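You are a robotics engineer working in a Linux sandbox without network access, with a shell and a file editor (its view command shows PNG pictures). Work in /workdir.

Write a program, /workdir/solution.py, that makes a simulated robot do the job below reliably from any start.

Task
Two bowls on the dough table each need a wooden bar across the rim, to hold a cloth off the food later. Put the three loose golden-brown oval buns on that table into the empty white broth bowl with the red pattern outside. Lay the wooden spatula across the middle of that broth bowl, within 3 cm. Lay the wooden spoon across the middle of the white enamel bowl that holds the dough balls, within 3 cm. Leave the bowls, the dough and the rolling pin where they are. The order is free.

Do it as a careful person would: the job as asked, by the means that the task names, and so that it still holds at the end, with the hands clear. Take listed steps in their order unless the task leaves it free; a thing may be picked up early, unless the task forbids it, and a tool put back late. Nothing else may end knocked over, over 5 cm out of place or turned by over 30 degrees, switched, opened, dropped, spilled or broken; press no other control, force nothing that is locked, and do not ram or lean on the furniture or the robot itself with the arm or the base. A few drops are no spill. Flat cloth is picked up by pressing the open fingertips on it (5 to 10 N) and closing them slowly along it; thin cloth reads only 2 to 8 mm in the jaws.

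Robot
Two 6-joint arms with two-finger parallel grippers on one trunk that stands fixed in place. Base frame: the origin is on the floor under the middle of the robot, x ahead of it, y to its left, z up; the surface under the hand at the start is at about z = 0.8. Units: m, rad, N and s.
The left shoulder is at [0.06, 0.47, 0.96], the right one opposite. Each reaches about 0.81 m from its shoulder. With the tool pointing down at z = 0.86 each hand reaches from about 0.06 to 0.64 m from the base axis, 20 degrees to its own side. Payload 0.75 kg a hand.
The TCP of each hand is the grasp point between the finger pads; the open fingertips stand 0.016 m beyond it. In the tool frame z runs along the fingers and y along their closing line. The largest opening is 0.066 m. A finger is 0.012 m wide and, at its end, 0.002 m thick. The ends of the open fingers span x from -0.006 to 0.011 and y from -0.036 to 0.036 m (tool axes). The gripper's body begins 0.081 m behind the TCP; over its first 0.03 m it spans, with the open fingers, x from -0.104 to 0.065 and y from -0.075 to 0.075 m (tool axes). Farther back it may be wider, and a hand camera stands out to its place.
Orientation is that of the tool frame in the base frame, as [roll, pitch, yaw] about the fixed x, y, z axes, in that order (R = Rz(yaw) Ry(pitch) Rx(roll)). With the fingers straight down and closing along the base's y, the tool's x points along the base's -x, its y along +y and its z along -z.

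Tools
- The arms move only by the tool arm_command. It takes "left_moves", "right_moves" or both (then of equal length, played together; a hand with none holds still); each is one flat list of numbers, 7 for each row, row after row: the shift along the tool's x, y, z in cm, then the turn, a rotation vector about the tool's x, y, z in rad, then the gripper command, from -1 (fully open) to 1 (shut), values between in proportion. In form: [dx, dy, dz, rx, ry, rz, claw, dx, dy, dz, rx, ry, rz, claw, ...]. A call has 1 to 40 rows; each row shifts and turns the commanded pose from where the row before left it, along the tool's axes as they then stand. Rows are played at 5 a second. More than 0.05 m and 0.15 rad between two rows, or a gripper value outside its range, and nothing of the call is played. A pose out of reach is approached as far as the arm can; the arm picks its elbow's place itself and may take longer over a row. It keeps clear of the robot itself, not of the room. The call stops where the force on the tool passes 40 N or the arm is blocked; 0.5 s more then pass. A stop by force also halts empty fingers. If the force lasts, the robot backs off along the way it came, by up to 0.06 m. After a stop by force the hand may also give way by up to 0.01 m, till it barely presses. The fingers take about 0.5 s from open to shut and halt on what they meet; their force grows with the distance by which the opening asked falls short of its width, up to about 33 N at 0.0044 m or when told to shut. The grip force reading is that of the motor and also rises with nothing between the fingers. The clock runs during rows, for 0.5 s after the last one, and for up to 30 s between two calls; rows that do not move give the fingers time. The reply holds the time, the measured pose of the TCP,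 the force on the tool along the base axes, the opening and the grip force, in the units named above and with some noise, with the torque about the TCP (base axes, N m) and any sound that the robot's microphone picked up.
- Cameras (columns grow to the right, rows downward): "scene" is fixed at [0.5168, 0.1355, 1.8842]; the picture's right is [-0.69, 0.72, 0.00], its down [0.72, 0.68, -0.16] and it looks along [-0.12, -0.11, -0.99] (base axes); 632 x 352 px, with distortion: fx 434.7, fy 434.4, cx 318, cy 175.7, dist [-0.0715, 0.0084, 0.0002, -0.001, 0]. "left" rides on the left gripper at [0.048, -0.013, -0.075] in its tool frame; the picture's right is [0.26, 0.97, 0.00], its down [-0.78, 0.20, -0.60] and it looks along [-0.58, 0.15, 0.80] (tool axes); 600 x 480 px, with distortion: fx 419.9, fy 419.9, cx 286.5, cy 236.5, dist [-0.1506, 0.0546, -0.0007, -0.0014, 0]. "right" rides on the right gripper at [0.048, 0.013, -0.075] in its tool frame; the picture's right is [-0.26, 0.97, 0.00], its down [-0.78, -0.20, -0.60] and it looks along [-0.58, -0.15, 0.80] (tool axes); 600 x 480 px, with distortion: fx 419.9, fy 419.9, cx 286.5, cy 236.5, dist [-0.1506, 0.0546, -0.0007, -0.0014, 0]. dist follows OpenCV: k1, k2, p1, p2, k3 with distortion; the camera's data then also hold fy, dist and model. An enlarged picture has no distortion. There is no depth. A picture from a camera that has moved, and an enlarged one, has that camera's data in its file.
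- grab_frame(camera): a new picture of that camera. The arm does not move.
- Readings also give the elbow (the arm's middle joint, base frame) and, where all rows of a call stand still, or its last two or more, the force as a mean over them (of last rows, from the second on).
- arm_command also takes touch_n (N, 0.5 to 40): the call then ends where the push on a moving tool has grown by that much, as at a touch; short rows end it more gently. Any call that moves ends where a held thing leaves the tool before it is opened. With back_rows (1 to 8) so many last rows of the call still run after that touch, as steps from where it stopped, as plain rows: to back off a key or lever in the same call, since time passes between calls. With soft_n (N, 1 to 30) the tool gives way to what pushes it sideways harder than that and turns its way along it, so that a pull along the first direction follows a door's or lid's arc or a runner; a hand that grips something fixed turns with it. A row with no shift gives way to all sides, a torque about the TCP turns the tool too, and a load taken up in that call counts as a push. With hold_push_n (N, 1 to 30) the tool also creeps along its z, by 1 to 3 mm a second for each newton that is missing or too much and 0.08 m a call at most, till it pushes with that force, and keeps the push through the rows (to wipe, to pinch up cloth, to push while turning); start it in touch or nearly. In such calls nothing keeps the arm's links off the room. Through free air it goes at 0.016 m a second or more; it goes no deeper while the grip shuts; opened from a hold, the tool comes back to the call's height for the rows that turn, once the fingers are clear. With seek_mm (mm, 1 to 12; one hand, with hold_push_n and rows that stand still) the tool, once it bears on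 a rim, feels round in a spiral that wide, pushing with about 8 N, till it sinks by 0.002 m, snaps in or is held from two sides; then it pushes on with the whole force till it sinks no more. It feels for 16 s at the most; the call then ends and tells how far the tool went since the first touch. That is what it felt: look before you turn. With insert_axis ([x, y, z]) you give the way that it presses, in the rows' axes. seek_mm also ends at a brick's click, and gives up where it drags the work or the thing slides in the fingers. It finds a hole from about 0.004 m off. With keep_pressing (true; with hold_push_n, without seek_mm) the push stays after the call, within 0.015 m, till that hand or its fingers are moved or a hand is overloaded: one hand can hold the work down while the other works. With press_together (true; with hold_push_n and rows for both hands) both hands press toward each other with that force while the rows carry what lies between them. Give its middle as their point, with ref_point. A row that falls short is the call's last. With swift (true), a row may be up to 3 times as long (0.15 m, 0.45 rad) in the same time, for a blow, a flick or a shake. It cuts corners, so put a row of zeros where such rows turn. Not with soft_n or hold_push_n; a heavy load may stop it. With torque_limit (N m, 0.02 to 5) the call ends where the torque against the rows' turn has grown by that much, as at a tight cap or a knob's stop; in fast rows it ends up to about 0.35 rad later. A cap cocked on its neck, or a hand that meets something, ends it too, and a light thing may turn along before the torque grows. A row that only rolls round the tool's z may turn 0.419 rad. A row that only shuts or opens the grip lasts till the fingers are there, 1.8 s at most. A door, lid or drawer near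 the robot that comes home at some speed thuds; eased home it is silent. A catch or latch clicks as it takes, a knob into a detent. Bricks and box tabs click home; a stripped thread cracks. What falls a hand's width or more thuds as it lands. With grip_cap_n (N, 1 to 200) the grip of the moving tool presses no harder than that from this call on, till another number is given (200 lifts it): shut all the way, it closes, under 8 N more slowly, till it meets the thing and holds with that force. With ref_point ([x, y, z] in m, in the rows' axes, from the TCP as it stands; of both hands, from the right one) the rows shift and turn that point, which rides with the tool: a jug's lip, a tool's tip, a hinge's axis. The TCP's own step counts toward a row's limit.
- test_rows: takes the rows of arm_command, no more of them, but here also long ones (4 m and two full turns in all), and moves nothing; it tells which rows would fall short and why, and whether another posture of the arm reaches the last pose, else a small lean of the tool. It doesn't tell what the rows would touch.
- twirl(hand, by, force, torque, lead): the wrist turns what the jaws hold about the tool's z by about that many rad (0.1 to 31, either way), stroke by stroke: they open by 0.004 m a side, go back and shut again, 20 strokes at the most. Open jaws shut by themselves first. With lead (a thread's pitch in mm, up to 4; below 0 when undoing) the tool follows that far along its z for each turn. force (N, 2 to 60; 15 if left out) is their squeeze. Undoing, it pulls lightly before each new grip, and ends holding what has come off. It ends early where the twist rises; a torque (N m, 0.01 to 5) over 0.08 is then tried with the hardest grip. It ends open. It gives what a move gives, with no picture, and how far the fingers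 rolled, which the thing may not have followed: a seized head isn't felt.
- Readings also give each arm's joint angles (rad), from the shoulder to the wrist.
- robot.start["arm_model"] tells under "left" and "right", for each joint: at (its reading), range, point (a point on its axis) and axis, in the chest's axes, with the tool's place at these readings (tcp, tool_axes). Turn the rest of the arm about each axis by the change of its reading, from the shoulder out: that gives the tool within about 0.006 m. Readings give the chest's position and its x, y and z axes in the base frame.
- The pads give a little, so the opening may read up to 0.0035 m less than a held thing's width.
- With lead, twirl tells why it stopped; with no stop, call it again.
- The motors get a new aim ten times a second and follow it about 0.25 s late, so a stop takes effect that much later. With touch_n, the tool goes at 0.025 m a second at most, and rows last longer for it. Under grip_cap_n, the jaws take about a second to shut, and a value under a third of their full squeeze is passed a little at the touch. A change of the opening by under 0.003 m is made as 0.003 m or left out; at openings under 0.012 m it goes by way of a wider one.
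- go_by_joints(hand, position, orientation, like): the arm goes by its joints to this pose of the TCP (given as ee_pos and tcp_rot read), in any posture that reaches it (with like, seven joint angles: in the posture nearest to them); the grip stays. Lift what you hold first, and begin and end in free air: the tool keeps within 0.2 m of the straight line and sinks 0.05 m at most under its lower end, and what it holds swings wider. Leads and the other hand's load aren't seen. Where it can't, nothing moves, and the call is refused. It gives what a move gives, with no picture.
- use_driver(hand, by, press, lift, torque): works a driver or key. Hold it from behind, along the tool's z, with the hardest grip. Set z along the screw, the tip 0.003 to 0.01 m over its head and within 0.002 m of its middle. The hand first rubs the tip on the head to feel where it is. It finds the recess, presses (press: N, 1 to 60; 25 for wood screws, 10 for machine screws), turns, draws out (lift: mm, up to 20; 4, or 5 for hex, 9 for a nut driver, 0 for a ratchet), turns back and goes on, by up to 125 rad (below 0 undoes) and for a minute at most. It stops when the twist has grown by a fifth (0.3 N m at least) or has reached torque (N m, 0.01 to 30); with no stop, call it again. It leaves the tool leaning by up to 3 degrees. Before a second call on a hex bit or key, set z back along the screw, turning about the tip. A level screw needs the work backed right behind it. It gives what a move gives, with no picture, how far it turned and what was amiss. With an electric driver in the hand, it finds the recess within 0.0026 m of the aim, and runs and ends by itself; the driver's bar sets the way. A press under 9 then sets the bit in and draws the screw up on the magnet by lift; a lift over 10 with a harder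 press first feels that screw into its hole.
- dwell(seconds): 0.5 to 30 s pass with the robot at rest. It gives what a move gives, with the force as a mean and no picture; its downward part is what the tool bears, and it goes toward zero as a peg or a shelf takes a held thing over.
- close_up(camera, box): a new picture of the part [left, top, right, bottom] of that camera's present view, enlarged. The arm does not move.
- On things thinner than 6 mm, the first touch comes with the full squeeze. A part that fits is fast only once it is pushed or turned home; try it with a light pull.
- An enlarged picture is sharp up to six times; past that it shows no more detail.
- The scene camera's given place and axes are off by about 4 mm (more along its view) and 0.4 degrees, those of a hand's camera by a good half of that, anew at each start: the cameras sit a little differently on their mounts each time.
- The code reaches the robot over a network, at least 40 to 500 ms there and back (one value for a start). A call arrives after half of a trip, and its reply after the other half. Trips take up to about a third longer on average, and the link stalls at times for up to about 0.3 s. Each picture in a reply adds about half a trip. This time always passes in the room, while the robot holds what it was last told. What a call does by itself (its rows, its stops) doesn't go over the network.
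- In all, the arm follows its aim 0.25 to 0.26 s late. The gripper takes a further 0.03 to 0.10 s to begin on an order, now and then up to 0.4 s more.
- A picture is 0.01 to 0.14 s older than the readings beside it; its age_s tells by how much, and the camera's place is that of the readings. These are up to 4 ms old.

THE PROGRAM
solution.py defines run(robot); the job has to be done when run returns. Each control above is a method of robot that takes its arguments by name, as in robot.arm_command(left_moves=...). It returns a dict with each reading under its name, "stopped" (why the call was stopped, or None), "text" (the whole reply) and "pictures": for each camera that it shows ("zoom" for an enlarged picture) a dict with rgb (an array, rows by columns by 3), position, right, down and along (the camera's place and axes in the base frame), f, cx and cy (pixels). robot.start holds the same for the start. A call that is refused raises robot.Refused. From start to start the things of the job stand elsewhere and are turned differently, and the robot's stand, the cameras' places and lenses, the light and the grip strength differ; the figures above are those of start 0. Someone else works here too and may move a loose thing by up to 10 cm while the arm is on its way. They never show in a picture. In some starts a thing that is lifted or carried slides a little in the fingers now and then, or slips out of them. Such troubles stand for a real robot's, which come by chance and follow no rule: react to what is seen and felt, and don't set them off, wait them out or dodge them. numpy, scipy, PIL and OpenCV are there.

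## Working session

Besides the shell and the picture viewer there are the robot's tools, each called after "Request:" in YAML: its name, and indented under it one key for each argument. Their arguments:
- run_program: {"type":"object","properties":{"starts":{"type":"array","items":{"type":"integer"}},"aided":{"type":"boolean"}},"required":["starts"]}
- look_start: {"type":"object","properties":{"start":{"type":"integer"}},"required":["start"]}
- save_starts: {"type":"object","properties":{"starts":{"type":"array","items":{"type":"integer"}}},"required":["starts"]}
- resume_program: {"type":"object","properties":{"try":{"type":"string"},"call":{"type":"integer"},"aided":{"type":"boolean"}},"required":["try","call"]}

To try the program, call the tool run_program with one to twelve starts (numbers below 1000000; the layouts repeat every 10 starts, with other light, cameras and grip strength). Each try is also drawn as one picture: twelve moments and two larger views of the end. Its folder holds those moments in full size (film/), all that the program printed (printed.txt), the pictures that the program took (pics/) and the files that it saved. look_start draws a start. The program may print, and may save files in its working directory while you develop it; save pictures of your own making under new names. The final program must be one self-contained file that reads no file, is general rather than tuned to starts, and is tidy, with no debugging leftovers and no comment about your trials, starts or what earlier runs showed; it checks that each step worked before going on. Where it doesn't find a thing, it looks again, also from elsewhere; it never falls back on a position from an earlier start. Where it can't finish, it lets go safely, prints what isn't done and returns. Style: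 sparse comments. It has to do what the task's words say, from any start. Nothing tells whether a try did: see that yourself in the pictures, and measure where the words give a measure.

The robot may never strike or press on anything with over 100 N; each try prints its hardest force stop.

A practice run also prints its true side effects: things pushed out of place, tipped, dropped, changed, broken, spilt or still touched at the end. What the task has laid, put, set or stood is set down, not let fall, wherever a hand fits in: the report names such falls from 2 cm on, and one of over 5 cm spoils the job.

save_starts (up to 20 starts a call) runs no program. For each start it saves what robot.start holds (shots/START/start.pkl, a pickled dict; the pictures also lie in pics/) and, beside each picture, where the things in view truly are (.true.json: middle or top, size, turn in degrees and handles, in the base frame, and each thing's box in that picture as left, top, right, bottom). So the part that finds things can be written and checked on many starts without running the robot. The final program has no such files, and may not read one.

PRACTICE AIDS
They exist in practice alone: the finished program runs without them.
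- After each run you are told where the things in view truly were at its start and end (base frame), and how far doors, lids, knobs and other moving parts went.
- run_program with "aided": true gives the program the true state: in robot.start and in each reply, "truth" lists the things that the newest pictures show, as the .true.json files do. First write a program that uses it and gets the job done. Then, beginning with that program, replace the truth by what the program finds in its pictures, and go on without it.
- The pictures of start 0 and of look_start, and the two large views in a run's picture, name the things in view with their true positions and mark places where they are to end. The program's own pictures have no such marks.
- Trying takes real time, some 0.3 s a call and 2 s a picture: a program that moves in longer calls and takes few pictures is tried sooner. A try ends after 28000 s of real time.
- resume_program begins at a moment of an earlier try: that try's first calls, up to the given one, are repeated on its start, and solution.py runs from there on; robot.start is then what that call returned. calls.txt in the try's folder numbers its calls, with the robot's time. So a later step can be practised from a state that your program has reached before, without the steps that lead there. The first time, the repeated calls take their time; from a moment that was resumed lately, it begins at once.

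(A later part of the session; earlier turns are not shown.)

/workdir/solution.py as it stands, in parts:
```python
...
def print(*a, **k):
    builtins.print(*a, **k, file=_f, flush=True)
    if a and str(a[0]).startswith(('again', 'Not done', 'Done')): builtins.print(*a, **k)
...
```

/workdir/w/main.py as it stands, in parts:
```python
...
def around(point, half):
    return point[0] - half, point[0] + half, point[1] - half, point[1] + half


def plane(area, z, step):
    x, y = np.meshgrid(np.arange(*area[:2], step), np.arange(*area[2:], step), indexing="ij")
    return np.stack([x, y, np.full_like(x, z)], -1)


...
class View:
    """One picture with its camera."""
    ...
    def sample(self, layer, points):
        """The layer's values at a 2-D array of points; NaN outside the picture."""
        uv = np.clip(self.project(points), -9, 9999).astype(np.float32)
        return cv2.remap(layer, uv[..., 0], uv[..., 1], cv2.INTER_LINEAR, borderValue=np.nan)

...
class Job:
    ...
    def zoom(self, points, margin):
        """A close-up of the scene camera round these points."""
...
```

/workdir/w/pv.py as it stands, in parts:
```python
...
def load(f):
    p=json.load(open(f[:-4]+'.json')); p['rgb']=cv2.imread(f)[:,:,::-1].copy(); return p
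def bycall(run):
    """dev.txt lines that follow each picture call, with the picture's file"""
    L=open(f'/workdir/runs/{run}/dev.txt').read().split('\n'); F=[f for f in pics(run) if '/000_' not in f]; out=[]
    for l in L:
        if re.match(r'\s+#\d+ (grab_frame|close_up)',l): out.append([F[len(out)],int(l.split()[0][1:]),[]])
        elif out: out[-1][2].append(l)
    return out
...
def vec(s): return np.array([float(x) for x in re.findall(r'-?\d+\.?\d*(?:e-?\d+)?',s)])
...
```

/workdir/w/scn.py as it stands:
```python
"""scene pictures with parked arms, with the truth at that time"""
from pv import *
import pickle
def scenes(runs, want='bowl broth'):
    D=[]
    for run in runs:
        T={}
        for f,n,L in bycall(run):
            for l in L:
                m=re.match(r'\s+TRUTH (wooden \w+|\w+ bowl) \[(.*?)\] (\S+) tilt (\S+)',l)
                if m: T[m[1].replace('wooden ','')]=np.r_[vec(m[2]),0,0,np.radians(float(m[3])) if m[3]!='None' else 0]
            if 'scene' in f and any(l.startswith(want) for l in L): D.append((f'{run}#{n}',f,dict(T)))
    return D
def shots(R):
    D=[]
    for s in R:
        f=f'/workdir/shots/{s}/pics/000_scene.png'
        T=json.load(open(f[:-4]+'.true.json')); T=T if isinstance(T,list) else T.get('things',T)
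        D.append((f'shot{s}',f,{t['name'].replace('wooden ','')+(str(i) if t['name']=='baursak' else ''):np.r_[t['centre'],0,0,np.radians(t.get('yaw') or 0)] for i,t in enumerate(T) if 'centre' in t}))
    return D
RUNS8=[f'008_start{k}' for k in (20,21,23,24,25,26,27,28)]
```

Request:
run_program:
  starts: [200,201,202,203,204,205,206,207,208,209]
  aided: true

```text
start 200: the program ran to its end; ended at 361 s after 236 calls; force stops 0; side effects: none; picture: runs/013_start200/film.png
truly, at the start (base frame, m): baursak middle [0.321, 0.209, 0.814], turned -10.0 degrees; broth bowl middle [0.5, 0.16, 0.836], turned 90.0 degrees; baursak middle [0.366, 0.0, 0.814], turned -35.0 degrees; baursak middle [0.373, 0.066, 0.814], turned 1.0 degrees; wooden spoon middle [0.444, -0.303, 0.808], turned 180.0 degrees; enamel bowl middle [0.53, -0.06, 0.835], turned 90.0 degrees; wooden spatula middle [0.412, 0.32, 0.806], turned -180.0 degrees; chilled dough ball middle [0.487, -0.085, 0.821], turned 90.0 degrees; chilled dough ball middle [0.53, -0.025, 0.82], turned 90.0 degrees; rolling pin middle [0.625, 0.24, 0.824], turned -90.0 degrees; chilled dough ball middle [0.573, -0.085, 0.822], turned 90.0 degrees
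truly, at the end (base frame, m): baursak middle [0.508, 0.147, 0.822], turned -12.0 degrees; broth bowl middle [0.499, 0.161, 0.836], turned 91.0 degrees; baursak middle [0.514, 0.182, 0.831], turned 52.0 degrees; baursak middle [0.479, 0.179, 0.825], turned 88.0 degrees; wooden spoon middle [0.536, -0.06, 0.878], turned -169.0 degrees; enamel bowl middle [0.53, -0.06, 0.835], turned 90.0 degrees; wooden spatula middle [0.504, 0.158, 0.877], turned 170.0 degrees
truly, parts that move: rusk mill crank turns from 0 (shut) to 360 (open) degrees: 0 at the start, 0 to 0 on the way, 0 at the end; wafer iron switch turns from -12 (shut) to 12 (open) degrees: -12 at the start, -12 to -12 on the way, -12 at the end; dough roller crank turns from 0 (shut) to 360 (open) degrees: -0 at the start, -0 to -0 on the way, -0 at the end
again: the handle is not where it was
again: it slipped out of the fingers
Done.

start 201: the program ran to its end; ended at 238 s after 210 calls; force stops 0; side effects: none; picture: runs/013_start201/film.png
truly, at the start (base frame, m): baursak middle [0.349, 0.148, 0.814], turned 155.0 degrees; broth bowl middle [0.519, 0.222, 0.836], turned 170.0 degrees; baursak middle [0.422, -0.046, 0.814], turned -31.0 degrees; baursak middle [0.381, 0.065, 0.814], turned -121.0 degrees; wooden spoon middle [0.442, -0.259, 0.808], turned -180.0 degrees; enamel bowl middle [0.58, -0.06, 0.835], turned 90.0 degrees; wooden spatula middle [0.438, 0.415, 0.806], turned -180.0 degrees; chilled dough ball middle [0.537, -0.085, 0.821], turned 90.0 degrees; chilled dough ball middle [0.58, -0.025, 0.82], turned 90.0 degrees; chilled dough ball middle [0.623, -0.085, 0.822], turned 90.0 degrees
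truly, at the end (base frame, m): baursak middle [0.529, 0.207, 0.823], turned 142.0 degrees; broth bowl middle [0.519, 0.222, 0.836], turned 170.0 degrees; baursak middle [0.532, 0.248, 0.832], turned 67.0 degrees; baursak middle [0.494, 0.235, 0.829], turned -43.0 degrees; wooden spoon middle [0.594, -0.057, 0.878], turned -167.0 degrees; enamel bowl middle [0.58, -0.06, 0.835], turned 90.0 degrees; wooden spatula middle [0.525, 0.221, 0.877], turned -180.0 degrees
truly, parts that move: wafer iron switch turns from -12 (shut) to 12 (open) degrees: -12 at the start, -12 to -12 on the way, -12 at the end; dough roller crank turns from 0 (shut) to 360 (open) degrees: -0 at the start, -0 to -0 on the way, -0 at the end
Done.

start 202: the program ran to its end; ended at 270 s after 204 calls; force stops 0; side effects: none; picture: runs/013_start202/film.png
truly, at the start (base frame, m): baursak middle [0.335, 0.154, 0.814], turned 95.0 degrees; broth bowl middle [0.493, 0.142, 0.836], turned 179.0 degrees; baursak middle [0.312, -0.144, 0.814], turned 69.0 degrees; baursak middle [0.338, 0.057, 0.814], turned 4.0 degrees; wooden spoon middle [0.45, -0.353, 0.808], turned -180.0 degrees; enamel bowl middle [0.53, -0.06, 0.835], turned 90.0 degrees; wooden spatula middle [0.422, 0.313, 0.806], turned -180.0 degrees; chilled dough ball middle [0.487, -0.085, 0.821], turned 90.0 degrees; chilled dough ball middle [0.53, -0.025, 0.82], turned 90.0 degrees; chilled dough ball middle [0.573, -0.085, 0.822], turned 90.0 degrees; rolling pin middle [0.625, 0.24, 0.824], turned -90.0 degrees
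truly, at the end (base frame, m): baursak middle [0.507, 0.13, 0.822], turned 107.0 degrees; broth bowl middle [0.493, 0.142, 0.836], turned 178.0 degrees; baursak middle [0.466, 0.126, 0.83], turned -167.0 degrees; baursak middle [0.478, 0.162, 0.825], turned -30.0 degrees; wooden spoon middle [0.533, -0.059, 0.878], turned -165.0 degrees; enamel bowl middle [0.53, -0.06, 0.835], turned 90.0 degrees; wooden spatula middle [0.5, 0.139, 0.877], turned 179.0 degrees
truly, parts that move: rusk mill crank turns from 0 (shut) to 360 (open) degrees: 0 at the start, 0 to 0 on the way, 0 at the end; dough roller crank turns from 0 (shut) to 360 (open) degrees: -0 at the start, -0 to -0 on the way, -0 at the end; wafer iron switch turns from -12 (shut) to 12 (open) degrees: -12 at the start, -12 to -12 on the way, -12 at the end
Done.

start 203: the program ran to its end; ended at 236 s after 195 calls; force stops 0; side effects: none; picture: runs/013_start203/film.png
truly, at the start (base frame, m): baursak middle [0.389, 0.261, 0.814], turned 155.0 degrees; broth bowl middle [0.54, 0.21, 0.836], turned 7.0 degrees; baursak middle [0.355, 0.03, 0.814], turned 6.0 degrees; baursak middle [0.403, 0.139, 0.814], turned 35.0 degrees; wooden spoon middle [0.45, -0.283, 0.808], turned 180.0 degrees; enamel bowl middle [0.58, -0.01, 0.835], turned 90.0 degrees; wooden spatula middle [0.486, 0.455, 0.806], turned -180.0 degrees; chilled dough ball middle [0.537, -0.035, 0.821], turned 90.0 degrees; chilled dough ball middle [0.58, 0.025, 0.82], turned 90.0 degrees; chilled dough ball middle [0.623, -0.035, 0.822], turned 90.0 degrees
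truly, at the end (base frame, m): baursak middle [0.542, 0.191, 0.822], turned 150.0 degrees; broth bowl middle [0.538, 0.211, 0.836], turned 5.0 degrees; baursak middle [0.509, 0.21, 0.834], turned -1.0 degrees; baursak middle [0.541, 0.23, 0.824], turned -44.0 degrees; wooden spoon middle [0.577, -0.01, 0.878], turned -144.0 degrees; enamel bowl middle [0.58, -0.01, 0.835], turned 90.0 degrees; wooden spatula middle [0.543, 0.21, 0.877], turned 178.0 degrees
truly, parts that move: rusk mill crank turns from 0 (shut) to 360 (open) degrees: 0 at the start, 0 to 0 on the way, 0 at the end; wafer iron switch turns from -12 (shut) to 12 (open) degrees: -12 at the start, -12 to -12 on the way, -12 at the end; dough roller crank turns from 0 (shut) to 360 (open) degrees: -0 at the start, -0 to -0 on the way, -0 at the end
Done.

start 204: the program ran to its end; ended at 235 s after 204 calls; force stops 0; side effects: none; picture: runs/013_start204/film.png
truly, at the start (base frame, m): baursak middle [0.405, 0.182, 0.814], turned -14.0 degrees; broth bowl middle [0.55, 0.11, 0.836], turned 90.0 degrees; baursak middle [0.34, 0.049, 0.814], turned 90.0 degrees; baursak middle [0.357, 0.115, 0.814], turned -172.0 degrees; wooden spoon middle [0.587, -0.39, 0.808], turned 180.0 degrees; enamel bowl middle [0.58, -0.11, 0.835], turned 90.0 degrees; wooden spatula middle [0.47, 0.311, 0.806], turned -180.0 degrees; chilled dough ball middle [0.537, -0.135, 0.821], turned 90.0 degrees; chilled dough ball middle [0.58, -0.075, 0.82], turned 90.0 degrees; chilled dough ball middle [0.623, -0.135, 0.822], turned 90.0 degrees
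truly, at the end (base frame, m): baursak middle [0.562, 0.094, 0.823], turned -68.0 degrees; broth bowl middle [0.547, 0.108, 0.836], turned 85.0 degrees; baursak middle [0.528, 0.085, 0.831], turned 141.0 degrees; baursak middle [0.529, 0.125, 0.825], turned 100.0 degrees; wooden spoon middle [0.58, -0.111, 0.878], turned -176.0 degrees; enamel bowl middle [0.58, -0.11, 0.835], turned 90.0 degrees; wooden spatula middle [0.551, 0.105, 0.877], turned 172.0 degrees
truly, parts that move: rusk mill crank turns from 0 (shut) to 360 (open) degrees: 0 at the start, 0 to 0 on the way, 0 at the end; wafer iron switch turns from -12 (shut) to 12 (open) degrees: -12 at the start, -12 to -12 on the way, -12 at the end; wafer iron lid turns from 0 (shut) to 100 (open) degrees: -0 at the start, -0 to -0 on the way, -0 at the end; dough roller crank turns from 0 (shut) to 360 (open) degrees: -0 at the start, -0 to -0 on the way, -0 at the end
again: the handle is not where it was
Done.

start 205: the program ran to its end; ended at 232 s after 203 calls; force stops 0; side effects: none; picture: runs/013_start205/film.png
truly, at the start (base frame, m): baursak middle [0.328, 0.182, 0.814], turned -44.0 degrees; broth bowl middle [0.499, 0.172, 0.836], turned -175.0 degrees; baursak middle [0.325, -0.095, 0.814], turned -96.0 degrees; baursak middle [0.351, 0.102, 0.814], turned -27.0 degrees; wooden spoon middle [0.438, -0.248, 0.808], turned -180.0 degrees; enamel bowl middle [0.53, -0.06, 0.835], turned 90.0 degrees; wooden spatula middle [0.44, 0.332, 0.806], turned -180.0 degrees; chilled dough ball middle [0.487, -0.085, 0.821], turned 90.0 degrees; chilled dough ball middle [0.53, -0.025, 0.82], turned 90.0 degrees; chilled dough ball middle [0.573, -0.085, 0.822],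 turned 90.0 degrees; rolling pin middle [0.625, 0.24, 0.824], turned -90.0 degrees
truly, at the end (base frame, m): baursak middle [0.518, 0.163, 0.823], turned -36.0 degrees; broth bowl middle [0.499, 0.172, 0.836], turned -175.0 degrees; baursak middle [0.477, 0.156, 0.831], turned 27.0 degrees; baursak middle [0.485, 0.193, 0.825], turned -8.0 degrees; wooden spoon middle [0.527, -0.049, 0.878], turned -164.0 degrees; enamel bowl middle [0.53, -0.06, 0.835], turned 90.0 degrees; wooden spatula middle [0.51, 0.172, 0.877], turned 179.0 degrees
truly, parts that move: rusk mill crank turns from 0 (shut) to 360 (open) degrees: 0 at the start, 0 to 0 on the way, 0 at the end; wafer iron switch turns from -12 (shut) to 12 (open) degrees: -12 at the start, -12 to -12 on the way, -12 at the end; dough roller crank turns from 0 (shut) to 360 (open) degrees: -0 at the start, -0 to -0 on the way, -0 at the end
Done.

start 206: the program ran to its end; ended at 287 s after 221 calls; force stops 0; side effects: none; picture: runs/013_start206/film.png
truly, at the start (base frame, m): baursak middle [0.323, 0.166, 0.814], turned -169.0 degrees; broth bowl middle [0.5, 0.11, 0.836], turned 90.0 degrees; baursak middle [0.311, -0.054, 0.814], turned 3.0 degrees; baursak middle [0.347, 0.04, 0.814], turned -88.0 degrees; wooden spoon middle [0.412, -0.298, 0.808], turned 180.0 degrees; enamel bowl middle [0.53, -0.11, 0.835], turned 90.0 degrees; wooden spatula middle [0.42, 0.316, 0.806], turned -180.0 degrees; chilled dough ball middle [0.487, -0.135, 0.821], turned 90.0 degrees; chilled dough ball middle [0.53, -0.075, 0.82], turned 90.0 degrees; rolling pin middle [0.625, 0.19, 0.824], turned -90.0 degrees; chilled dough ball middle [0.573, -0.135, 0.822], turned 90.0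 degrees
truly, at the end (base frame, m): baursak middle [0.518, 0.101, 0.822], turned -154.0 degrees; broth bowl middle [0.5, 0.11, 0.836], turned 90.0 degrees; baursak middle [0.482, 0.092, 0.836], turned 49.0 degrees; baursak middle [0.48, 0.122, 0.825], turned -22.0 degrees; wooden spoon middle [0.53, -0.107, 0.878], turned -173.0 degrees; enamel bowl middle [0.53, -0.11, 0.835], turned 90.0 degrees; wooden spatula middle [0.509, 0.109, 0.877], turned 180.0 degrees
truly, parts that move: rusk mill crank turns from 0 (shut) to 360 (open) degrees: 0 at the start, 0 to 0 on the way, 0 at the end; wafer iron switch turns from -12 (shut) to 12 (open) degrees: -12 at the start, -12 to -12 on the way, -12 at the end; dough roller crank turns from 0 (shut) to 360 (open) degrees: -0 at the start, -0 to -0 on the way, -0 at the end
again: the bun has been moved
Done.

start 207: the program ran to its end; ended at 299 s after 203 calls; force stops 0; side effects: none; picture: runs/013_start207/film.png
truly, at the start (base frame, m): baursak middle [0.369, 0.216, 0.814], turned -79.0 degrees; broth bowl middle [0.542, 0.209, 0.836], turned 180.0 degrees; baursak middle [0.417, -0.049, 0.814], turned -139.0 degrees; baursak middle [0.392, 0.141, 0.814], turned 166.0 degrees; wooden spoon middle [0.445, -0.211, 0.808], turned 180.0 degrees; enamel bowl middle [0.58, -0.01, 0.835], turned 90.0 degrees; wooden spatula middle [0.435, 0.413, 0.806], turned -180.0 degrees; chilled dough ball middle [0.537, -0.035, 0.821], turned 90.0 degrees; chilled dough ball middle [0.58, 0.025, 0.82], turned 90.0 degrees; chilled dough ball middle [0.623, -0.035, 0.822], turned 90.0 degrees; rolling pin middle [0.675, 0.29, 0.824], turned -90.0 degrees
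truly, at the end (base frame, m): baursak middle [0.558, 0.214, 0.822], turned -35.0 degrees; broth bowl middle [0.54, 0.212, 0.836], turned -178.0 degrees; baursak middle [0.53, 0.191, 0.828], turned 142.0 degrees; baursak middle [0.515, 0.225, 0.825], turned -155.0 degrees; wooden spoon middle [0.581, -0.007, 0.878], turned -153.0 degrees; enamel bowl middle [0.58, -0.01, 0.835], turned 90.0 degrees; wooden spatula middle [0.546, 0.212, 0.877], turned -179.0 degrees
truly, parts that move: rusk mill crank turns from 0 (shut) to 360 (open) degrees: 0 at the start, 0 to 0 on the way, 0 at the end; wafer iron switch turns from -12 (shut) to 12 (open) degrees: -12 at the start, -12 to -12 on the way, -12 at the end; dough roller crank turns from 0 (shut) to 360 (open) degrees: -0 at the start, -0 to -0 on the way, -0 at the end
Done.

start 208: the program ran to its end; ended at 310 s after 229 calls; force stops 0; side effects: none; picture: runs/013_start208/film.png
truly, at the start (base frame, m): baursak middle [0.35, 0.146, 0.814], turned 5.0 degrees; broth bowl middle [0.55, 0.21, 0.836], turned 90.0 degrees; baursak middle [0.43, -0.014, 0.814], turned -85.0 degrees; baursak middle [0.427, 0.255, 0.814], turned 84.0 degrees; wooden spoon middle [0.48, -0.307, 0.808], turned 180.0 degrees; enamel bowl middle [0.58, -0.01, 0.835], turned 90.0 degrees; wooden spatula middle [0.444, 0.331, 0.806], turned -180.0 degrees; chilled dough ball middle [0.537, -0.035, 0.821], turned 90.0 degrees; rolling pin middle [0.675, 0.29, 0.824], turned -90.0 degrees; chilled dough ball middle [0.58, 0.025, 0.82], turned 90.0 degrees; chilled dough ball middle [0.623, -0.035, 0.822], turned 90.0 degrees
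truly, at the end (base frame, m): baursak middle [0.528, 0.201, 0.823], turned 5.0 degrees; broth bowl middle [0.548, 0.208, 0.836], turned 92.0 degrees; baursak middle [0.539, 0.234, 0.835], turned -82.0 degrees; baursak middle [0.569, 0.213, 0.822], turned 99.0 degrees; wooden spoon middle [0.586, -0.005, 0.878], turned -150.0 degrees; enamel bowl middle [0.58, -0.01, 0.835], turned 90.0 degrees; wooden spatula middle [0.555, 0.207, 0.877], turned -180.0 degrees
truly, parts that move: dough roller crank turns from 0 (shut) to 360 (open) degrees: -0 at the start, -0 to -0 on the way, -0 at the end; wafer iron switch turns from -12 (shut) to 12 (open) degrees: -12 at the start, -12 to -12 on the way, -12 at the end
solution.py:602: RuntimeWarning: invalid value encountered in arccos
  print("serve plan", plan.point - self.bowls[BROTH], np.degrees(np.arccos(-plan.axes[2, 2])), "cover", filling.cover)  #DEV
again: it slipped out of the fingers
Done.

start 209: the program ran to its end; ended at 239 s after 220 calls; force stops 0; side effects: none; picture: runs/013_start209/film.png
truly, at the start (base frame, m): baursak middle [0.411, 0.176, 0.814], turned 42.0 degrees; broth bowl middle [0.55, 0.16, 0.836], turned 90.0 degrees; baursak middle [0.416, -0.1, 0.814], turned -54.0 degrees; baursak middle [0.403, 0.086, 0.814], turned 151.0 degrees; wooden spoon middle [0.475, -0.229, 0.808], turned 180.0 degrees; enamel bowl middle [0.58, -0.06, 0.835], turned 90.0 degrees; wooden spatula middle [0.46, 0.407, 0.806], turned -180.0 degrees; chilled dough ball middle [0.537, -0.085, 0.821], turned 90.0 degrees; rolling pin middle [0.675, 0.24, 0.824], turned -90.0 degrees; chilled dough ball middle [0.58, -0.025, 0.82], turned 90.0 degrees; chilled dough ball middle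 [0.623, -0.085, 0.822], turned 90.0 degrees
truly, at the end (base frame, m): baursak middle [0.565, 0.155, 0.823], turned -4.0 degrees; broth bowl middle [0.548, 0.164, 0.836], turned 93.0 degrees; baursak middle [0.563, 0.19, 0.832], turned -25.0 degrees; baursak middle [0.527, 0.179, 0.825], turned 177.0 degrees; wooden spoon middle [0.585, -0.055, 0.878], turned -163.0 degrees; enamel bowl middle [0.58, -0.06, 0.835], turned 90.0 degrees; wooden spatula middle [0.559, 0.165, 0.877], turned -177.0 degrees
truly, parts that move: rusk mill crank turns from 0 (shut) to 360 (open) degrees: 0 at the start, 0 to 0 on the way, 0 at the end; dough roller crank turns from 0 (shut) to 360 (open) degrees: -0 at the start, -0 to -0 on the way, -0 at the end; wafer iron switch turns from -12 (shut) to 12 (open) degrees: -12 at the start, -12 to -12 on the way, -12 at the end
Done.
```

```bash
cd /workdir/w && python3 sm.py 013 | cut -c1-220
```

```text
== 013_start200
 f.97/.72 f.68/.97 c0.00
 plan 0.1 -22 0 s11/1.04 s2/1.03 take#19l z0.819 w36 low N -2 c1.10
 plan 0.8 -135 0 s4/1.06 s2/1.06 take#63l z0.818 w40 low N -3 c2.19
 plan 0.4 -45 10 s2/1.00 s3/1.00 take#104l z0.819 w37 low N -3 c3.01
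 f.97/.72 f.68/.97 plan 0.0 0 -180 s9/0.67 s28/0.10 >> the handle is not where it was #138
 f.96/.73 f.67/.97 plan 0.4 22 -170 s11/0.66 s1/0.71 low N +1 take#157r z0.818 w10 !!#158 [ 0.409 -0.31   0.88 ] n row 6 (right hand): the held thing left the tool >> it slipped out of the fingers #158
 f.96/.73 f.65/.97 plan 0.0 0 170 s11/0.68 s2/0.71 low N -0 take#177l z0.817 w10 held[+0 +2 0.61|+0 +2 0.61|true +1 +4 t11] low T -2
 f.65/.97 f.86/.63 plan 0.4 22 -170 s11/0.67 s1/0.71 low N +1 take#216r z0.818 w10 held[-5 -9 0.76|-5 -9 0.76|true -5 -8 t7] low T -1
 f.72/.99 f.85/.63
== 013_start201
 f.96/.73 f.67/.97 c0.00
 plan 0.1 -30 0 s5/1.09 s1/1.10 take#20l z0.820 w37 low N -1 c1.13
 plan 0.2 -120 0 s8/1.11 s1/1.12 take#65l z0.818 w37 low N -2 c2.10
 plan 0.9 -45 25 s4/1.05 s1/1.05 take#108l z0.819 w36 low N -3 c3.31
 f.96/.72 f.66/.97 plan 0.0 0 -180 s7/0.66 s1/0.67 low N -0 take#152l z0.816 w10 held[-0 -1 0.51|-0 -1 0.51|true +1 -1 t8] low T -2
 f.67/.97 f.84/.65 plan 0.6 30 -165 s21/0.38 s1/0.44 low N +3 take#190r z0.820 w9 held[-13 -3 0.76|-23 -3 0.79|true -25 -3 t8] low T -1
 f.75/.98 f.84/.65
== 013_start202
 f.96/.73 f.62/.97 c0.00
 plan 0.4 -52 0 s16/1.02 s1/1.00 take#18l z0.818 w38 low N -4 c1.14
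 plan 0.1 -8 0 s2/1.00 s1/0.99 take#62l z0.818 w36 low N -2 c2.18
 plan 1.6 -82 35 s4/0.91 s1/0.90 take#101l z0.818 w38 low N -3 c3.22
 f.96/.73 f.61/.97 plan 0.0 2 -180 s5/0.66 s1/0.70 low N -1 take#146l z0.816 w10 held[+0 -1 0.67|+0 -1 0.67|true +1 +2 t8] low T -3
 f.90/.68 f.62/.97 plan 0.5 25 -165 s4/0.64 s2/0.67 low N +2 take#184r z0.819 w10 held[-3 -6 0.78|-3 -6 0.78|true -4 -5 t4] low T +0
 f.71/.99 f.90/.70
== 013_start203
 f.97/.76 f.71/.99 c0.00
 plan 0.0 -30 0 s12/1.06 s3/1.05 take#19l z0.821 w38 low N +8 c1.13
 plan 0.2 22 0 s2/1.05 s3/1.06 take#57l z0.819 w36 low N -3 c2.03
 plan 0.1 -0 0 s3/1.04 s3/1.04 take#96l z0.820 w37 low N -5 c2.98
 f.97/.76 f.69/.99 plan 0.0 0 -180 s13/0.67 s3/0.69 low N -0 take#138l z0.816 w10 held[-0 +4 0.73|-0 +4 0.73|true +3 +3 t10] low T -3
 f.69/.99 f.86/.57 plan 0.9 40 -145 s25/0.43 s4/0.48 low N +7 take#174r z0.824 w9 held[-10 -19 0.76|-33 -20 0.81|true -25 -21 t7] low T -1
 f.69/1.00 f.86/.55
== 013_start204
 f.95/.76 f.64/.97 c0.00
 plan 0.3 -0 0 s3/1.02 s2/0.99 take#19l z0.819 w36 low N +4 c1.11
 plan 0.5 38 0 s2/1.01 s2/0.98 take#62l z0.818 w38 low N -3 c2.18
 plan 0.1 -90 0 s5/1.05 s1/1.01 take#102l z0.818 w36 low N +0 c3.01
 f.95/.76 f.65/.97 plan 0.4 18 170 s2/0.73 s27/0.14 >> the handle is not where it was #136
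 f.93/.74 f.64/.97 plan 0.4 22 -175 s2/0.63 s2/0.66 low N +2 take#156r z0.819 w10 held[-1 -2 0.67|-1 -2 0.67|true +2 -2 t5] low T +11
 f.72/.99 f.93/.74 plan 0.4 18 170 s4/0.72 s2/0.77 low N +2 take#186l z0.819 w10 held[-3 +1 0.64|-3 +1 0.64|true -2 +4 t6] low T +8
 f.72/.99 f.65/.69 f.87/.63
== 013_start205
 f.94/.71 f.64/.99 c0.00
 plan 0.0 -45 0 s3/1.00 s2/1.00 take#19l z0.820 w38 low N -2 c1.16
 plan 0.0 -38 0 s3/1.00 s2/0.99 take#63l z0.818 w37 low N -3 c2.28
 plan 0.8 -90 20 s2/0.85 s3/0.88 take#100l z0.825 w38 low N -2 c3.17
 f.65/.99 f.94/.71 plan 0.0 0 -180 s8/0.66 s1/0.71 low N -1 take#143l z0.816 w10 held[+4 -8 0.81|+4 -8 0.81|true +2 -7 t7] low T -3
 f.65/.99 f.83/.58 plan 0.5 22 -165 s15/0.61 s2/0.65 low N -0 take#181r z0.817 w10 held[-9 -7 0.55|-9 -7 0.55|true -4 -15 t2] low T -1
 f.68/1.00 f.60/.69 f.83/.59
== 013_start206
 f.98/.75 f.69/.99 c0.00
 plan 0.0 -38 0 s7/0.92 s3/0.94 take#21l z0.818 w42 low N -2 c1.14
 plan 0.1 -90 0 s0/1.03 s2/1.02 take#64l z0.820 w38 low N -2 c2.17
 plan 0.7 -112 15 s23/0.65 s18/0.84 >> the bun has been moved #99
 c2.17
 plan 0.7 -112 15 s10/0.83 s4/0.85 take#117l z0.818 w42 low N +0 c2.76
 f.98/.75 f.69/.99 plan 0.1 8 -180 s1/0.67 s1/0.74 low N +0 take#159l z0.817 w10 held[+3 -3 0.80|+3 -3 0.80|true +3 -2 t7] low T -5
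 f.70/.99 f.89/.63 plan 0.3 15 -175 s4/0.64 s1/0.68 low N +2 take#197r z0.819 w10 held[+0 +2 0.58|+0 +2 0.58|true +3 +1 t4] low T -0
 f.69/1.00 f.68/.67 f.88/.62
== 013_start207
 f.98/.72 f.72/.99 c0.00
 plan 0.1 -82 0 s12/1.06 s2/1.06 take#19l z0.819 w37 low N -2 c1.12
 plan 0.1 -22 0 s4/1.04 s2/1.04 take#64l z0.821 w38 low N -3 c2.13
 plan 1.7 -15 30 s12/0.77 s6/0.85 take#103l z0.821 w43 low N -2 c3.07
 f.98/.73 f.71/.99 plan 0.0 0 -180 s10/0.67 s1/0.73 low N -1 take#146l z0.816 w10 held[-1 -4 0.84|-1 -4 0.84|true +1 -2 t9] low T -2
 f.71/.99 f.90/.68 plan 0.8 38 -155 s9/0.73 s1/0.79 low N +2 take#184r z0.819 w10 held[-2 -10 0.80|-2 -10 0.80|true -2 -10 t2] low T +2
 f.70/1.00 f.89/.69
== 013_start208
 f.95/.74 f.68/.98 c0.00
 plan 0.7 -45 0 s6/1.03 s4/1.03 take#19l z0.818 w43 low N -2 c1.12
 plan 0.1 -8 0 s3/1.06 s3/1.04 take#65l z0.819 w37 low N -3 c2.11
 plan 1.5 -30 20 s6/1.08 s2/1.09 take#106l z0.818 w42 low N -2 c3.06
 f.94/.75 f.67/.98 plan 0.0 2 -180 s4/0.64 s3/0.66 low N -1 take#149l z0.816 w10 held[-2 -3 0.60|-2 -3 0.60|true -2 -2 t13] low T -3
 f.66/.97 f.76/.60 plan 0.9 40 -150 s2/0.61 s0/0.62 low N +1 take#186r z0.818 w10 !!#187 [ 0.448 -0.312  0.916] n row 8 (right hand): the held thing left the tool >> it slipped out of the fingers #187
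 f.66/.97 f.78/.61 plan 0.8 40 -150 s2/0.62 s1/0.65 low N +1 take#206r z0.818 w10 held[-1 +0 0.79|-1 +0 0.79|true -1 -0 t2] low T +3
 f.72/.98 f.78/.61
== 013_start209
 f.96/.74 f.69/.98 c0.00
 plan 0.2 22 0 s3/1.05 s2/1.01 take#18l z0.818 w36 low N -1 c1.18
 plan 0.1 -30 0 s0/1.03 s2/0.99 take#64l z0.818 w37 low N -2 c2.25
 plan 1.6 -52 35 s10/1.05 s0/1.05 take#108l z0.820 w37 low N +0 c3.12
 f.97/.74 f.69/.98 plan 0.2 12 -180 s2/0.67 s2/0.70 low N +2 take#154l z0.818 w10 held[-2 -2 0.42|-2 -2 0.42|true -2 -1 t11] low T -2
 f.70/.98 f.87/.66 plan 0.6 32 -165 s13/0.65 s1/0.67 low N +3 take#193r z0.820 w10 held[+2 +8 0.77|+2 +8 0.77|true +2 +8 t2] low T +1
 f.77/.99 f.64/.64 f.87/.66
```

View /workdir/runs/013_start208/film.png

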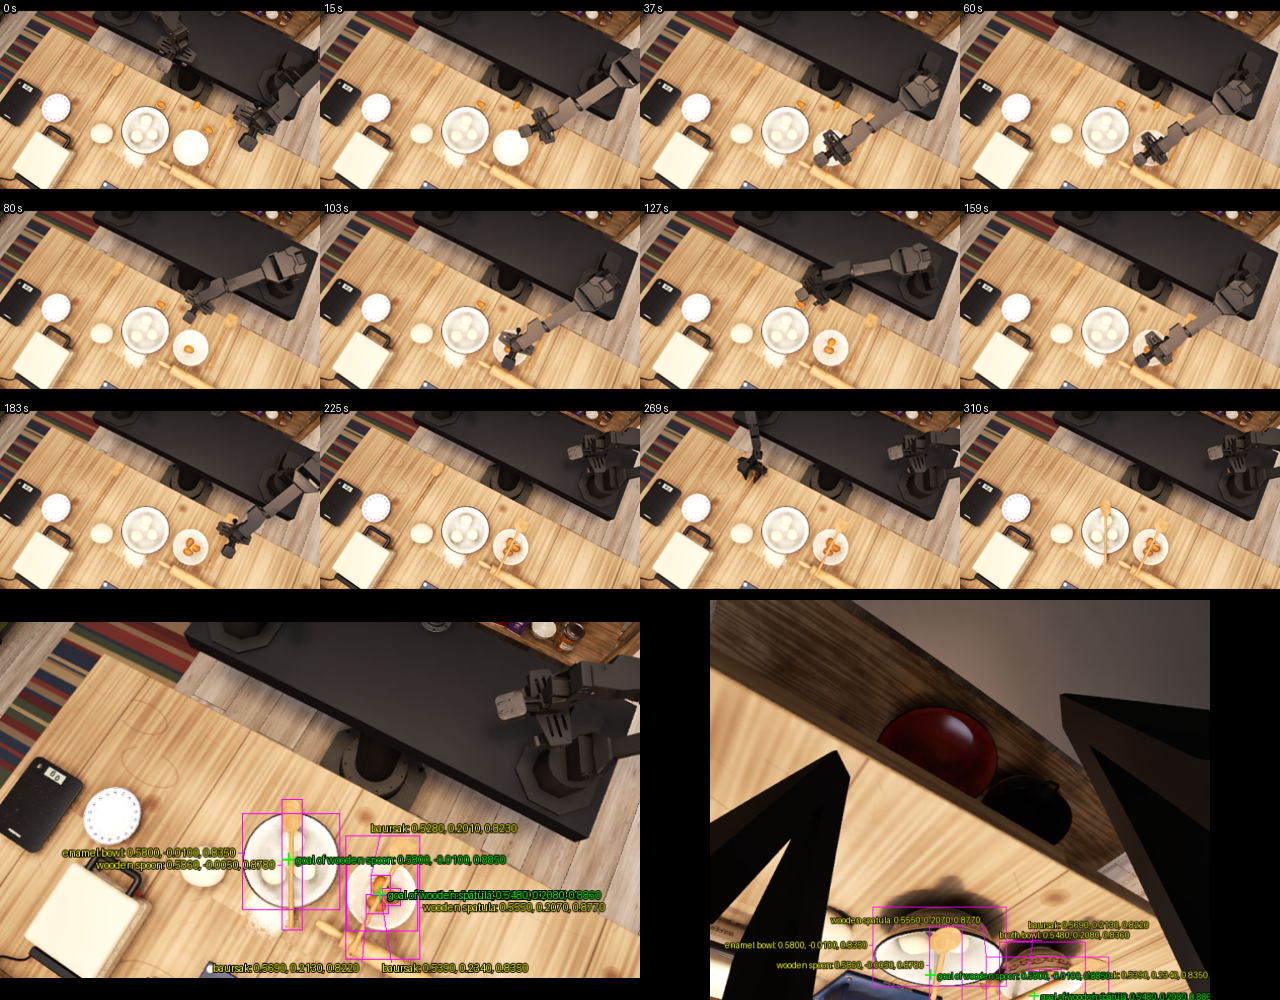

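```bash
cd /workdir/w && cat t21.py | head -40; grep -n -E "find|close_up" ../runs/013_start208/dev.txt | tail -12 | cut -c1-260; grep -n -E "sight bun|bun plan|TRUTH baursak|again|grab_frame" ../runs/013_start206/dev.txt | cut -c1-220 | sed -n 1,50p; ls ../runs/013_start206/pics | head -50
```

```text
from scn import *
def at(run,n,mark=None):
    f,_,L=[b for b in bycall(run) if b[1]>=n][0]; p=load(f); v=M.View(p); im=p['rgb']
    if mark is not None:
        u=v.project(np.array(mark)).astype(int); cv2.circle(im,tuple(int(a) for a in u),28,(0,0,255),2)
    return small(im,400,320)
if __name__=='__main__':
    ims=[at('011_start42',293),at('011_start45',190),at('011_start45',196),at('011_start46',128),at('011_start46',165),at('011_start42',124),at('011_start45',244),at('011_start45',283)]
    cv2.imwrite('/tmp/a.png',np.vstack([np.hstack(ims[:4]),np.hstack(ims[4:])])[:,:,::-1])
247:find [ 0.482  -0.298   0.83    3.1416] {'spatula': (array([ 0.4749, -0.3047,  0.806 ,  0.    ,  3.1371]), 0.66), 'spoon': (array([ 0.4756, -0.3056,  0.806 ,  0.    ,  3.1527]), 0.97)}
248:  #173 close_up scene
249:find [0.539  0.215  0.83   3.1416] {'spatula': (array([0.5531, 0.2112, 0.879 , 0.    , 3.1483]), 0.76), 'spoon': (array([0.5415, 0.2124, 0.879 , 0.    , 3.1371]), 0.6)}
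278:  #192 close_up scene
279:find [ 0.482  -0.295   0.83    3.1852] {'spatula': (array([ 0.4737, -0.3024,  0.806 ,  0.    ,  3.1897]), 0.66), 'spoon': (array([ 0.4727, -0.3018,  0.806 ,  0.    ,  3.1763]), 0.97)}
280:  #193 close_up scene
281:find [0.539  0.215  0.83   3.1416] {'spatula': (array([0.5531, 0.2112, 0.879 , 0.    , 3.1483]), 0.78), 'spoon': (array([0.5425, 0.2121, 0.879 , 0.    , 3.1394]), 0.61)}
304:  #211 close_up scene
329:  #228 close_up scene
330:find [ 0.587  -0.004   0.83    3.6652] {'spatula': (array([0.5921, 0.0013, 0.876 , 0.    , 3.6852]), 0.72), 'spoon': (array([ 0.5818, -0.0036,  0.876 ,  0.    ,  3.6696]), 0.98)}
331:  #229 close_up scene
332:find [0.539  0.215  0.83   3.1416] {'spatula': (array([0.5531, 0.2112, 0.879 , 0.    , 3.1483]), 0.78), 'spoon': (array([0.5422, 0.2124, 0.879 , 0.    , 3.1371]), 0.61)}
3:  #3 grab_frame scene
4:      TRUTH baursak [0.323, 0.166, 0.814] -169.0 tilt 0 [0.8, 0.829]
6:      TRUTH baursak [0.311, -0.054, 0.814] 3.0 tilt 0 [0.8, 0.829]
7:      TRUTH baursak [0.347, 0.04, 0.814] -88.0 tilt 0 [0.8, 0.829]
18:  #6 grab_frame scene
25:bun plan [0.3221 0.1707 0.818  0.     0.     2.5482] left 0.03328311241592849 [-37.5   0. ]
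28:  #11 grab_frame left
29:sight bun [0.3267 0.1648 0.8112] 0.9194946895394701 173.71092349400882 guess [0.3221 0.1707 0.8145] offset [0. 0. 0.]
32:  #14 grab_frame left
33:sight bun [0.3237 0.1652 0.8142] 0.9359918840273876 176.52702939579518 guess [0.3267 0.1648 0.8145] offset [0. 0. 0.]
47:      TRUTH baursak [0.508, 0.108, 0.896] -170.0 tilt 15 [0.874, 0.918]
74:  #51 grab_frame scene
75:      TRUTH baursak [0.51, 0.106, 0.822] -172.0 tilt 0 [0.808, 0.837]
82:bun plan [0.3485 0.0462 0.818  0.     0.     1.501 ] left 0.094522330710371 [-90.   0.]
85:  #56 grab_frame left
86:sight bun [0.3489 0.0461 0.82  ] 1.025556703691835 90.07855801078098 guess [0.3485 0.0462 0.8145] offset [ 0.0015 -0.0055  0.    ]
88:  #58 grab_frame left
89:sight bun [0.3468 0.0461 0.8189] 1.0160684728050953 90.58664707494258 guess [0.3489 0.0461 0.8145] offset [ 0.0015 -0.0055  0.    ]
103:      TRUTH baursak [0.476, 0.126, 0.891] -22.0 tilt 3 [0.876, 0.907]
127:  #92 grab_frame scene
128:      TRUTH baursak [0.511, 0.105, 0.822] -172.0 tilt 0 [0.808, 0.837]
129:      TRUTH baursak [0.476, 0.124, 0.834] -21.0 tilt 12 [0.814, 0.854]
136:bun plan [ 0.3081 -0.0481  0.818   0.      0.      0.9398] left 0.705202995836808 [-112.5   15. ]
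139:  #97 grab_frame left
140:sight bun [ 0.3013 -0.0699  0.7859] 0.654473532834014 71.00420856612908 guess [ 0.3081 -0.0481  0.8145] offset [ 0.0007 -0.0055  0.    ]
143:  #100 grab_frame left
144:sight bun [ 0.309  -0.0541  0.8098] 0.843807829307176 148.21991126125076 guess [ 0.3013 -0.0699  0.8145] offset [ 0.0007 -0.0055  0.    ]
145:again: the bun has been moved
148:  #103 grab_frame scene
155:bun plan [ 0.3081 -0.0482  0.818   0.      0.      0.9409] left 0.7046953567169355 [-112.5   15. ]
158:  #108 grab_frame left
159:sight bun [ 0.3095 -0.0576  0.8049] 0.8326265986067237 137.49961757169726 guess [ 0.3081 -0.0482  0.8145] offset [ 0.0007 -0.0055  0.    ]
161:  #110 grab_frame left
162:sight bun [ 0.3091 -0.0538  0.8104] 0.8533971918695314 146.87057100426637 guess [ 0.3095 -0.0576  0.8145] offset [ 0.0007 -0.0055  0.    ]
176:      TRUTH baursak [0.481, 0.106, 0.895] 77.0 tilt 6 [0.878, 0.913]
198:  #142 grab_frame scene
199:      TRUTH baursak [0.518, 0.101, 0.822] -154.0 tilt 0 [0.808, 0.837]
200:      TRUTH baursak [0.482, 0.092, 0.836] 49.0 tilt 58 [0.803, 0.868]
201:      TRUTH baursak [0.48, 0.122, 0.825] -22.0 tilt 20 [0.801, 0.849]
207:  #144 grab_frame scene
219:  #149 grab_frame left
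222:  #151 grab_frame left
255:  #178 grab_frame left
260:  #182 grab_frame scene
272:  #187 grab_frame right
275:  #189 grab_frame right
306:  #214 grab_frame right
311:  #218 grab_frame scene
000_left.json
000_left.png
000_right.json
000_right.png
000_scene.json
000_scene.png
004_scene.json
004_scene.png
005_zoom.json
005_zoom.png
006_zoom.json
006_zoom.png
007_scene.json
007_scene.png
008_zoom.json
008_zoom.png
009_zoom.json
009_zoom.png
013_left.json
013_left.png
016_left.json
016_left.png
031_zoom.json
031_zoom.png
061_scene.json
061_scene.png
062_zoom.json
062_zoom.png
063_zoom.json
063_zoom.png
067_left.json
067_left.png
069_left.json
069_left.png
084_zoom.json
084_zoom.png
110_scene.json
110_scene.png
111_zoom.json
111_zoom.png
112_zoom.json
112_zoom.png
115_left.json
115_left.png
119_left.json
119_left.png
123_scene.json
123_scene.png
124_zoom.json
124_zoom.png
```

```bash
cd /workdir/w && cat scn.py; python3 - <<'E'
import sys; sys.path.insert(0,'/workdir/w')
from t21 import *
import glob
ims=[]
for f in ['013_start206/pics/112_zoom','013_start206/pics/115_left','013_start206/pics/119_left']:
    ims.append(cv2.resize(cv2.imread(f'/workdir/runs/{f}.png'),(500,400)))
fs=sorted(glob.glob('/workdir/runs/013_start208/pics/*zoom.png'))
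r2=[cv2.resize(cv2.imread(f),(500,400)) for f in (fs[-1],fs[-2],fs[-5])]
cv2.imwrite('/tmp/a.png',np.vstack([np.hstack(ims),np.hstack(r2)]))
E
```

```text
"""scene pictures with parked arms, with the truth at that time"""
from pv import *
import pickle
def scenes(runs, want='bowl broth'):
    D=[]
    for run in runs:
        T={}
        for f,n,L in bycall(run):
            for l in L:
                m=re.match(r'\s+TRUTH (wooden \w+|\w+ bowl) \[(.*?)\] (\S+) tilt (\S+)',l)
                if m: T[m[1].replace('wooden ','')]=np.r_[vec(m[2]),0,0,np.radians(float(m[3])) if m[3]!='None' else 0]
            if 'scene' in f and any(l.startswith(want) for l in L): D.append((f'{run}#{n}',f,dict(T)))
    return D
def shots(R):
    D=[]
    for s in R:
        f=f'/workdir/shots/{s}/pics/000_scene.png'
        T=json.load(open(f[:-4]+'.true.json')); T=T if isinstance(T,list) else T.get('things',T)
        D.append((f'shot{s}',f,{t['name'].replace('wooden ','')+(str(i) if t['name']=='baursak' else ''):np.r_[t['centre'],0,0,np.radians(t.get('yaw') or 0)] for i,t in enumerate(T) if 'centre' in t}))
    return D
RUNS8=[f'008_start{k}' for k in (20,21,23,24,25,26,27,28)]
```

View /tmp/a.png

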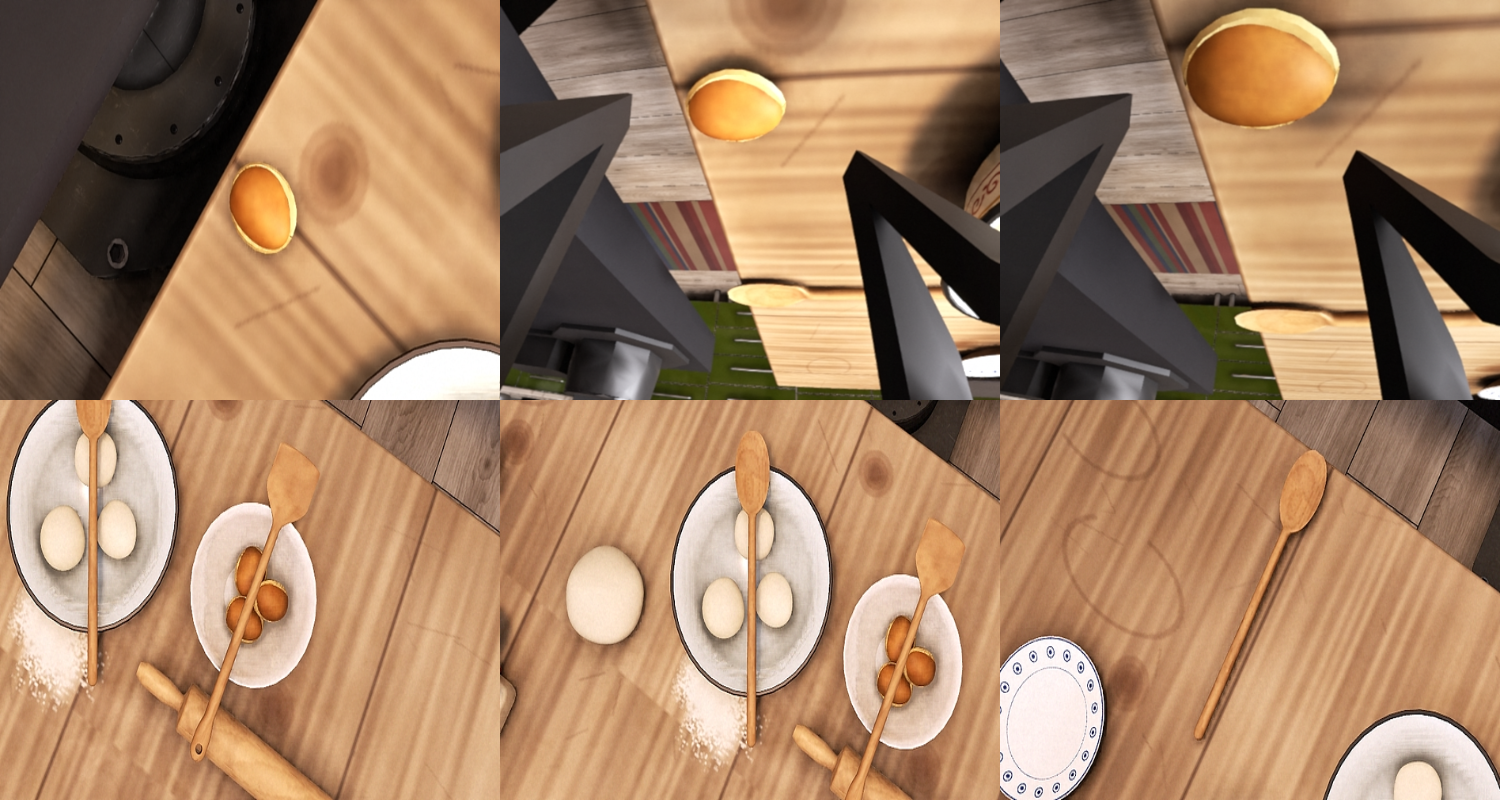

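```bash
cd /workdir/w && cat pv.py | head -60; cat > t30.py <<'E'
from scn import *
import glob,os
runs=sorted(os.path.basename(d) for p in ('010','012','013') for d in glob.glob(f'/workdir/runs/{p}_*'))
D=[]
for run in runs:
    for f,n,L in bycall(run):
        for l in L:
            m=re.match(r'sight bun \[(.*?)\] (\S+) (\S+) guess \[(.*?)\] offset \[(.*?)\]',l)
            if m: D.append((run,n,f,vec(m[1]),float(m[2]),float(m[3]),vec(m[4]),vec(m[5])))
print(len(D))
pickle.dump(D,open('sights.pkl','wb'))
D.sort(key=lambda d:d[4])
rows=[]
for d in D[:6]+D[-2:]:
    p=load(d[2]); v=M.View(p,d[7])
    grid=M.plane(M.around(d[3],0.05),M.TABLE+.018,0.0005)
    rgb=np.stack([np.nan_to_num(v.sample(np.float32(p['rgb'][...,k]),grid)) for k in range(3)],-1).astype(np.uint8)
    o=np.nan_to_num(v.sample(v.orange,grid)); y=np.nan_to_num(v.sample(v.yellow,grid))
    col=lambda a:cv2.applyColorMap(np.uint8(np.clip(a,0,1)*255),cv2.COLORMAP_JET)[...,::-1]
    m=rgb.copy(); m[o>.42]=(0,0,255)
    print(d[0],d[1],d[4])
    rows.append(np.vstack([a[:200,:200] for a in (rgb,m,col(o),col(y))]))
cv2.imwrite('/tmp/a.png',np.hstack(rows)[...,::-1])
E
python3 t30.py
```

```text
import json,glob,cv2,numpy as np,re,importlib,sys
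import main as M
from lib import grid,save
np.set_printoptions(precision=4,suppress=True,linewidth=200,legacy='1.25')
def pics(run): return sorted(glob.glob(f'/workdir/runs/{run}/pics/*.png'))
def load(f):
    p=json.load(open(f[:-4]+'.json')); p['rgb']=cv2.imread(f)[:,:,::-1].copy(); return p
def bycall(run):
    """dev.txt lines that follow each picture call, with the picture's file"""
    L=open(f'/workdir/runs/{run}/dev.txt').read().split('\n'); F=[f for f in pics(run) if '/000_' not in f]; out=[]
    for l in L:
        if re.match(r'\s+#\d+ (grab_frame|close_up)',l): out.append([F[len(out)],int(l.split()[0][1:]),[]])
        elif out: out[-1][2].append(l)
    return out
def draw(im,v,name,pose,e=None):
    P,_=M.outline(name); uv=v.project(P@M.frame(pose).T+pose[:3])
    if e is None: e=M.evidence(v,name,pose[None])[0]
    for u,x in zip(uv,e):
        if np.abs(u).max()<5000: cv2.circle(im,tuple(int(round(a)) for a in u),2,(0,0,255) if np.isnan(x) else (0,200,0) if x>0.4 else (255,0,0),-1)
def vec(s): return np.array([float(x) for x in re.findall(r'-?\d+\.?\d*(?:e-?\d+)?',s)])
def small(im,w=400,h=320):
    k=min(w/im.shape[1],h/im.shape[0]); r=cv2.resize(im,None,fx=k,fy=k,interpolation=cv2.INTER_AREA); o=np.zeros((h,w,3),np.uint8); o[:r.shape[0],:r.shape[1]]=r[:h,:w]; return o
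122
013_start206 97 0.654473532834014
013_start207 95 0.7717555626985269
013_start206 108 0.8326265986067237
013_start206 100 0.843807829307176
013_start205 92 0.8508064598711228
013_start206 110 0.8533971918695314
012_start52 99 1.1483787287356153
012_start52 97 1.153248691104609
```

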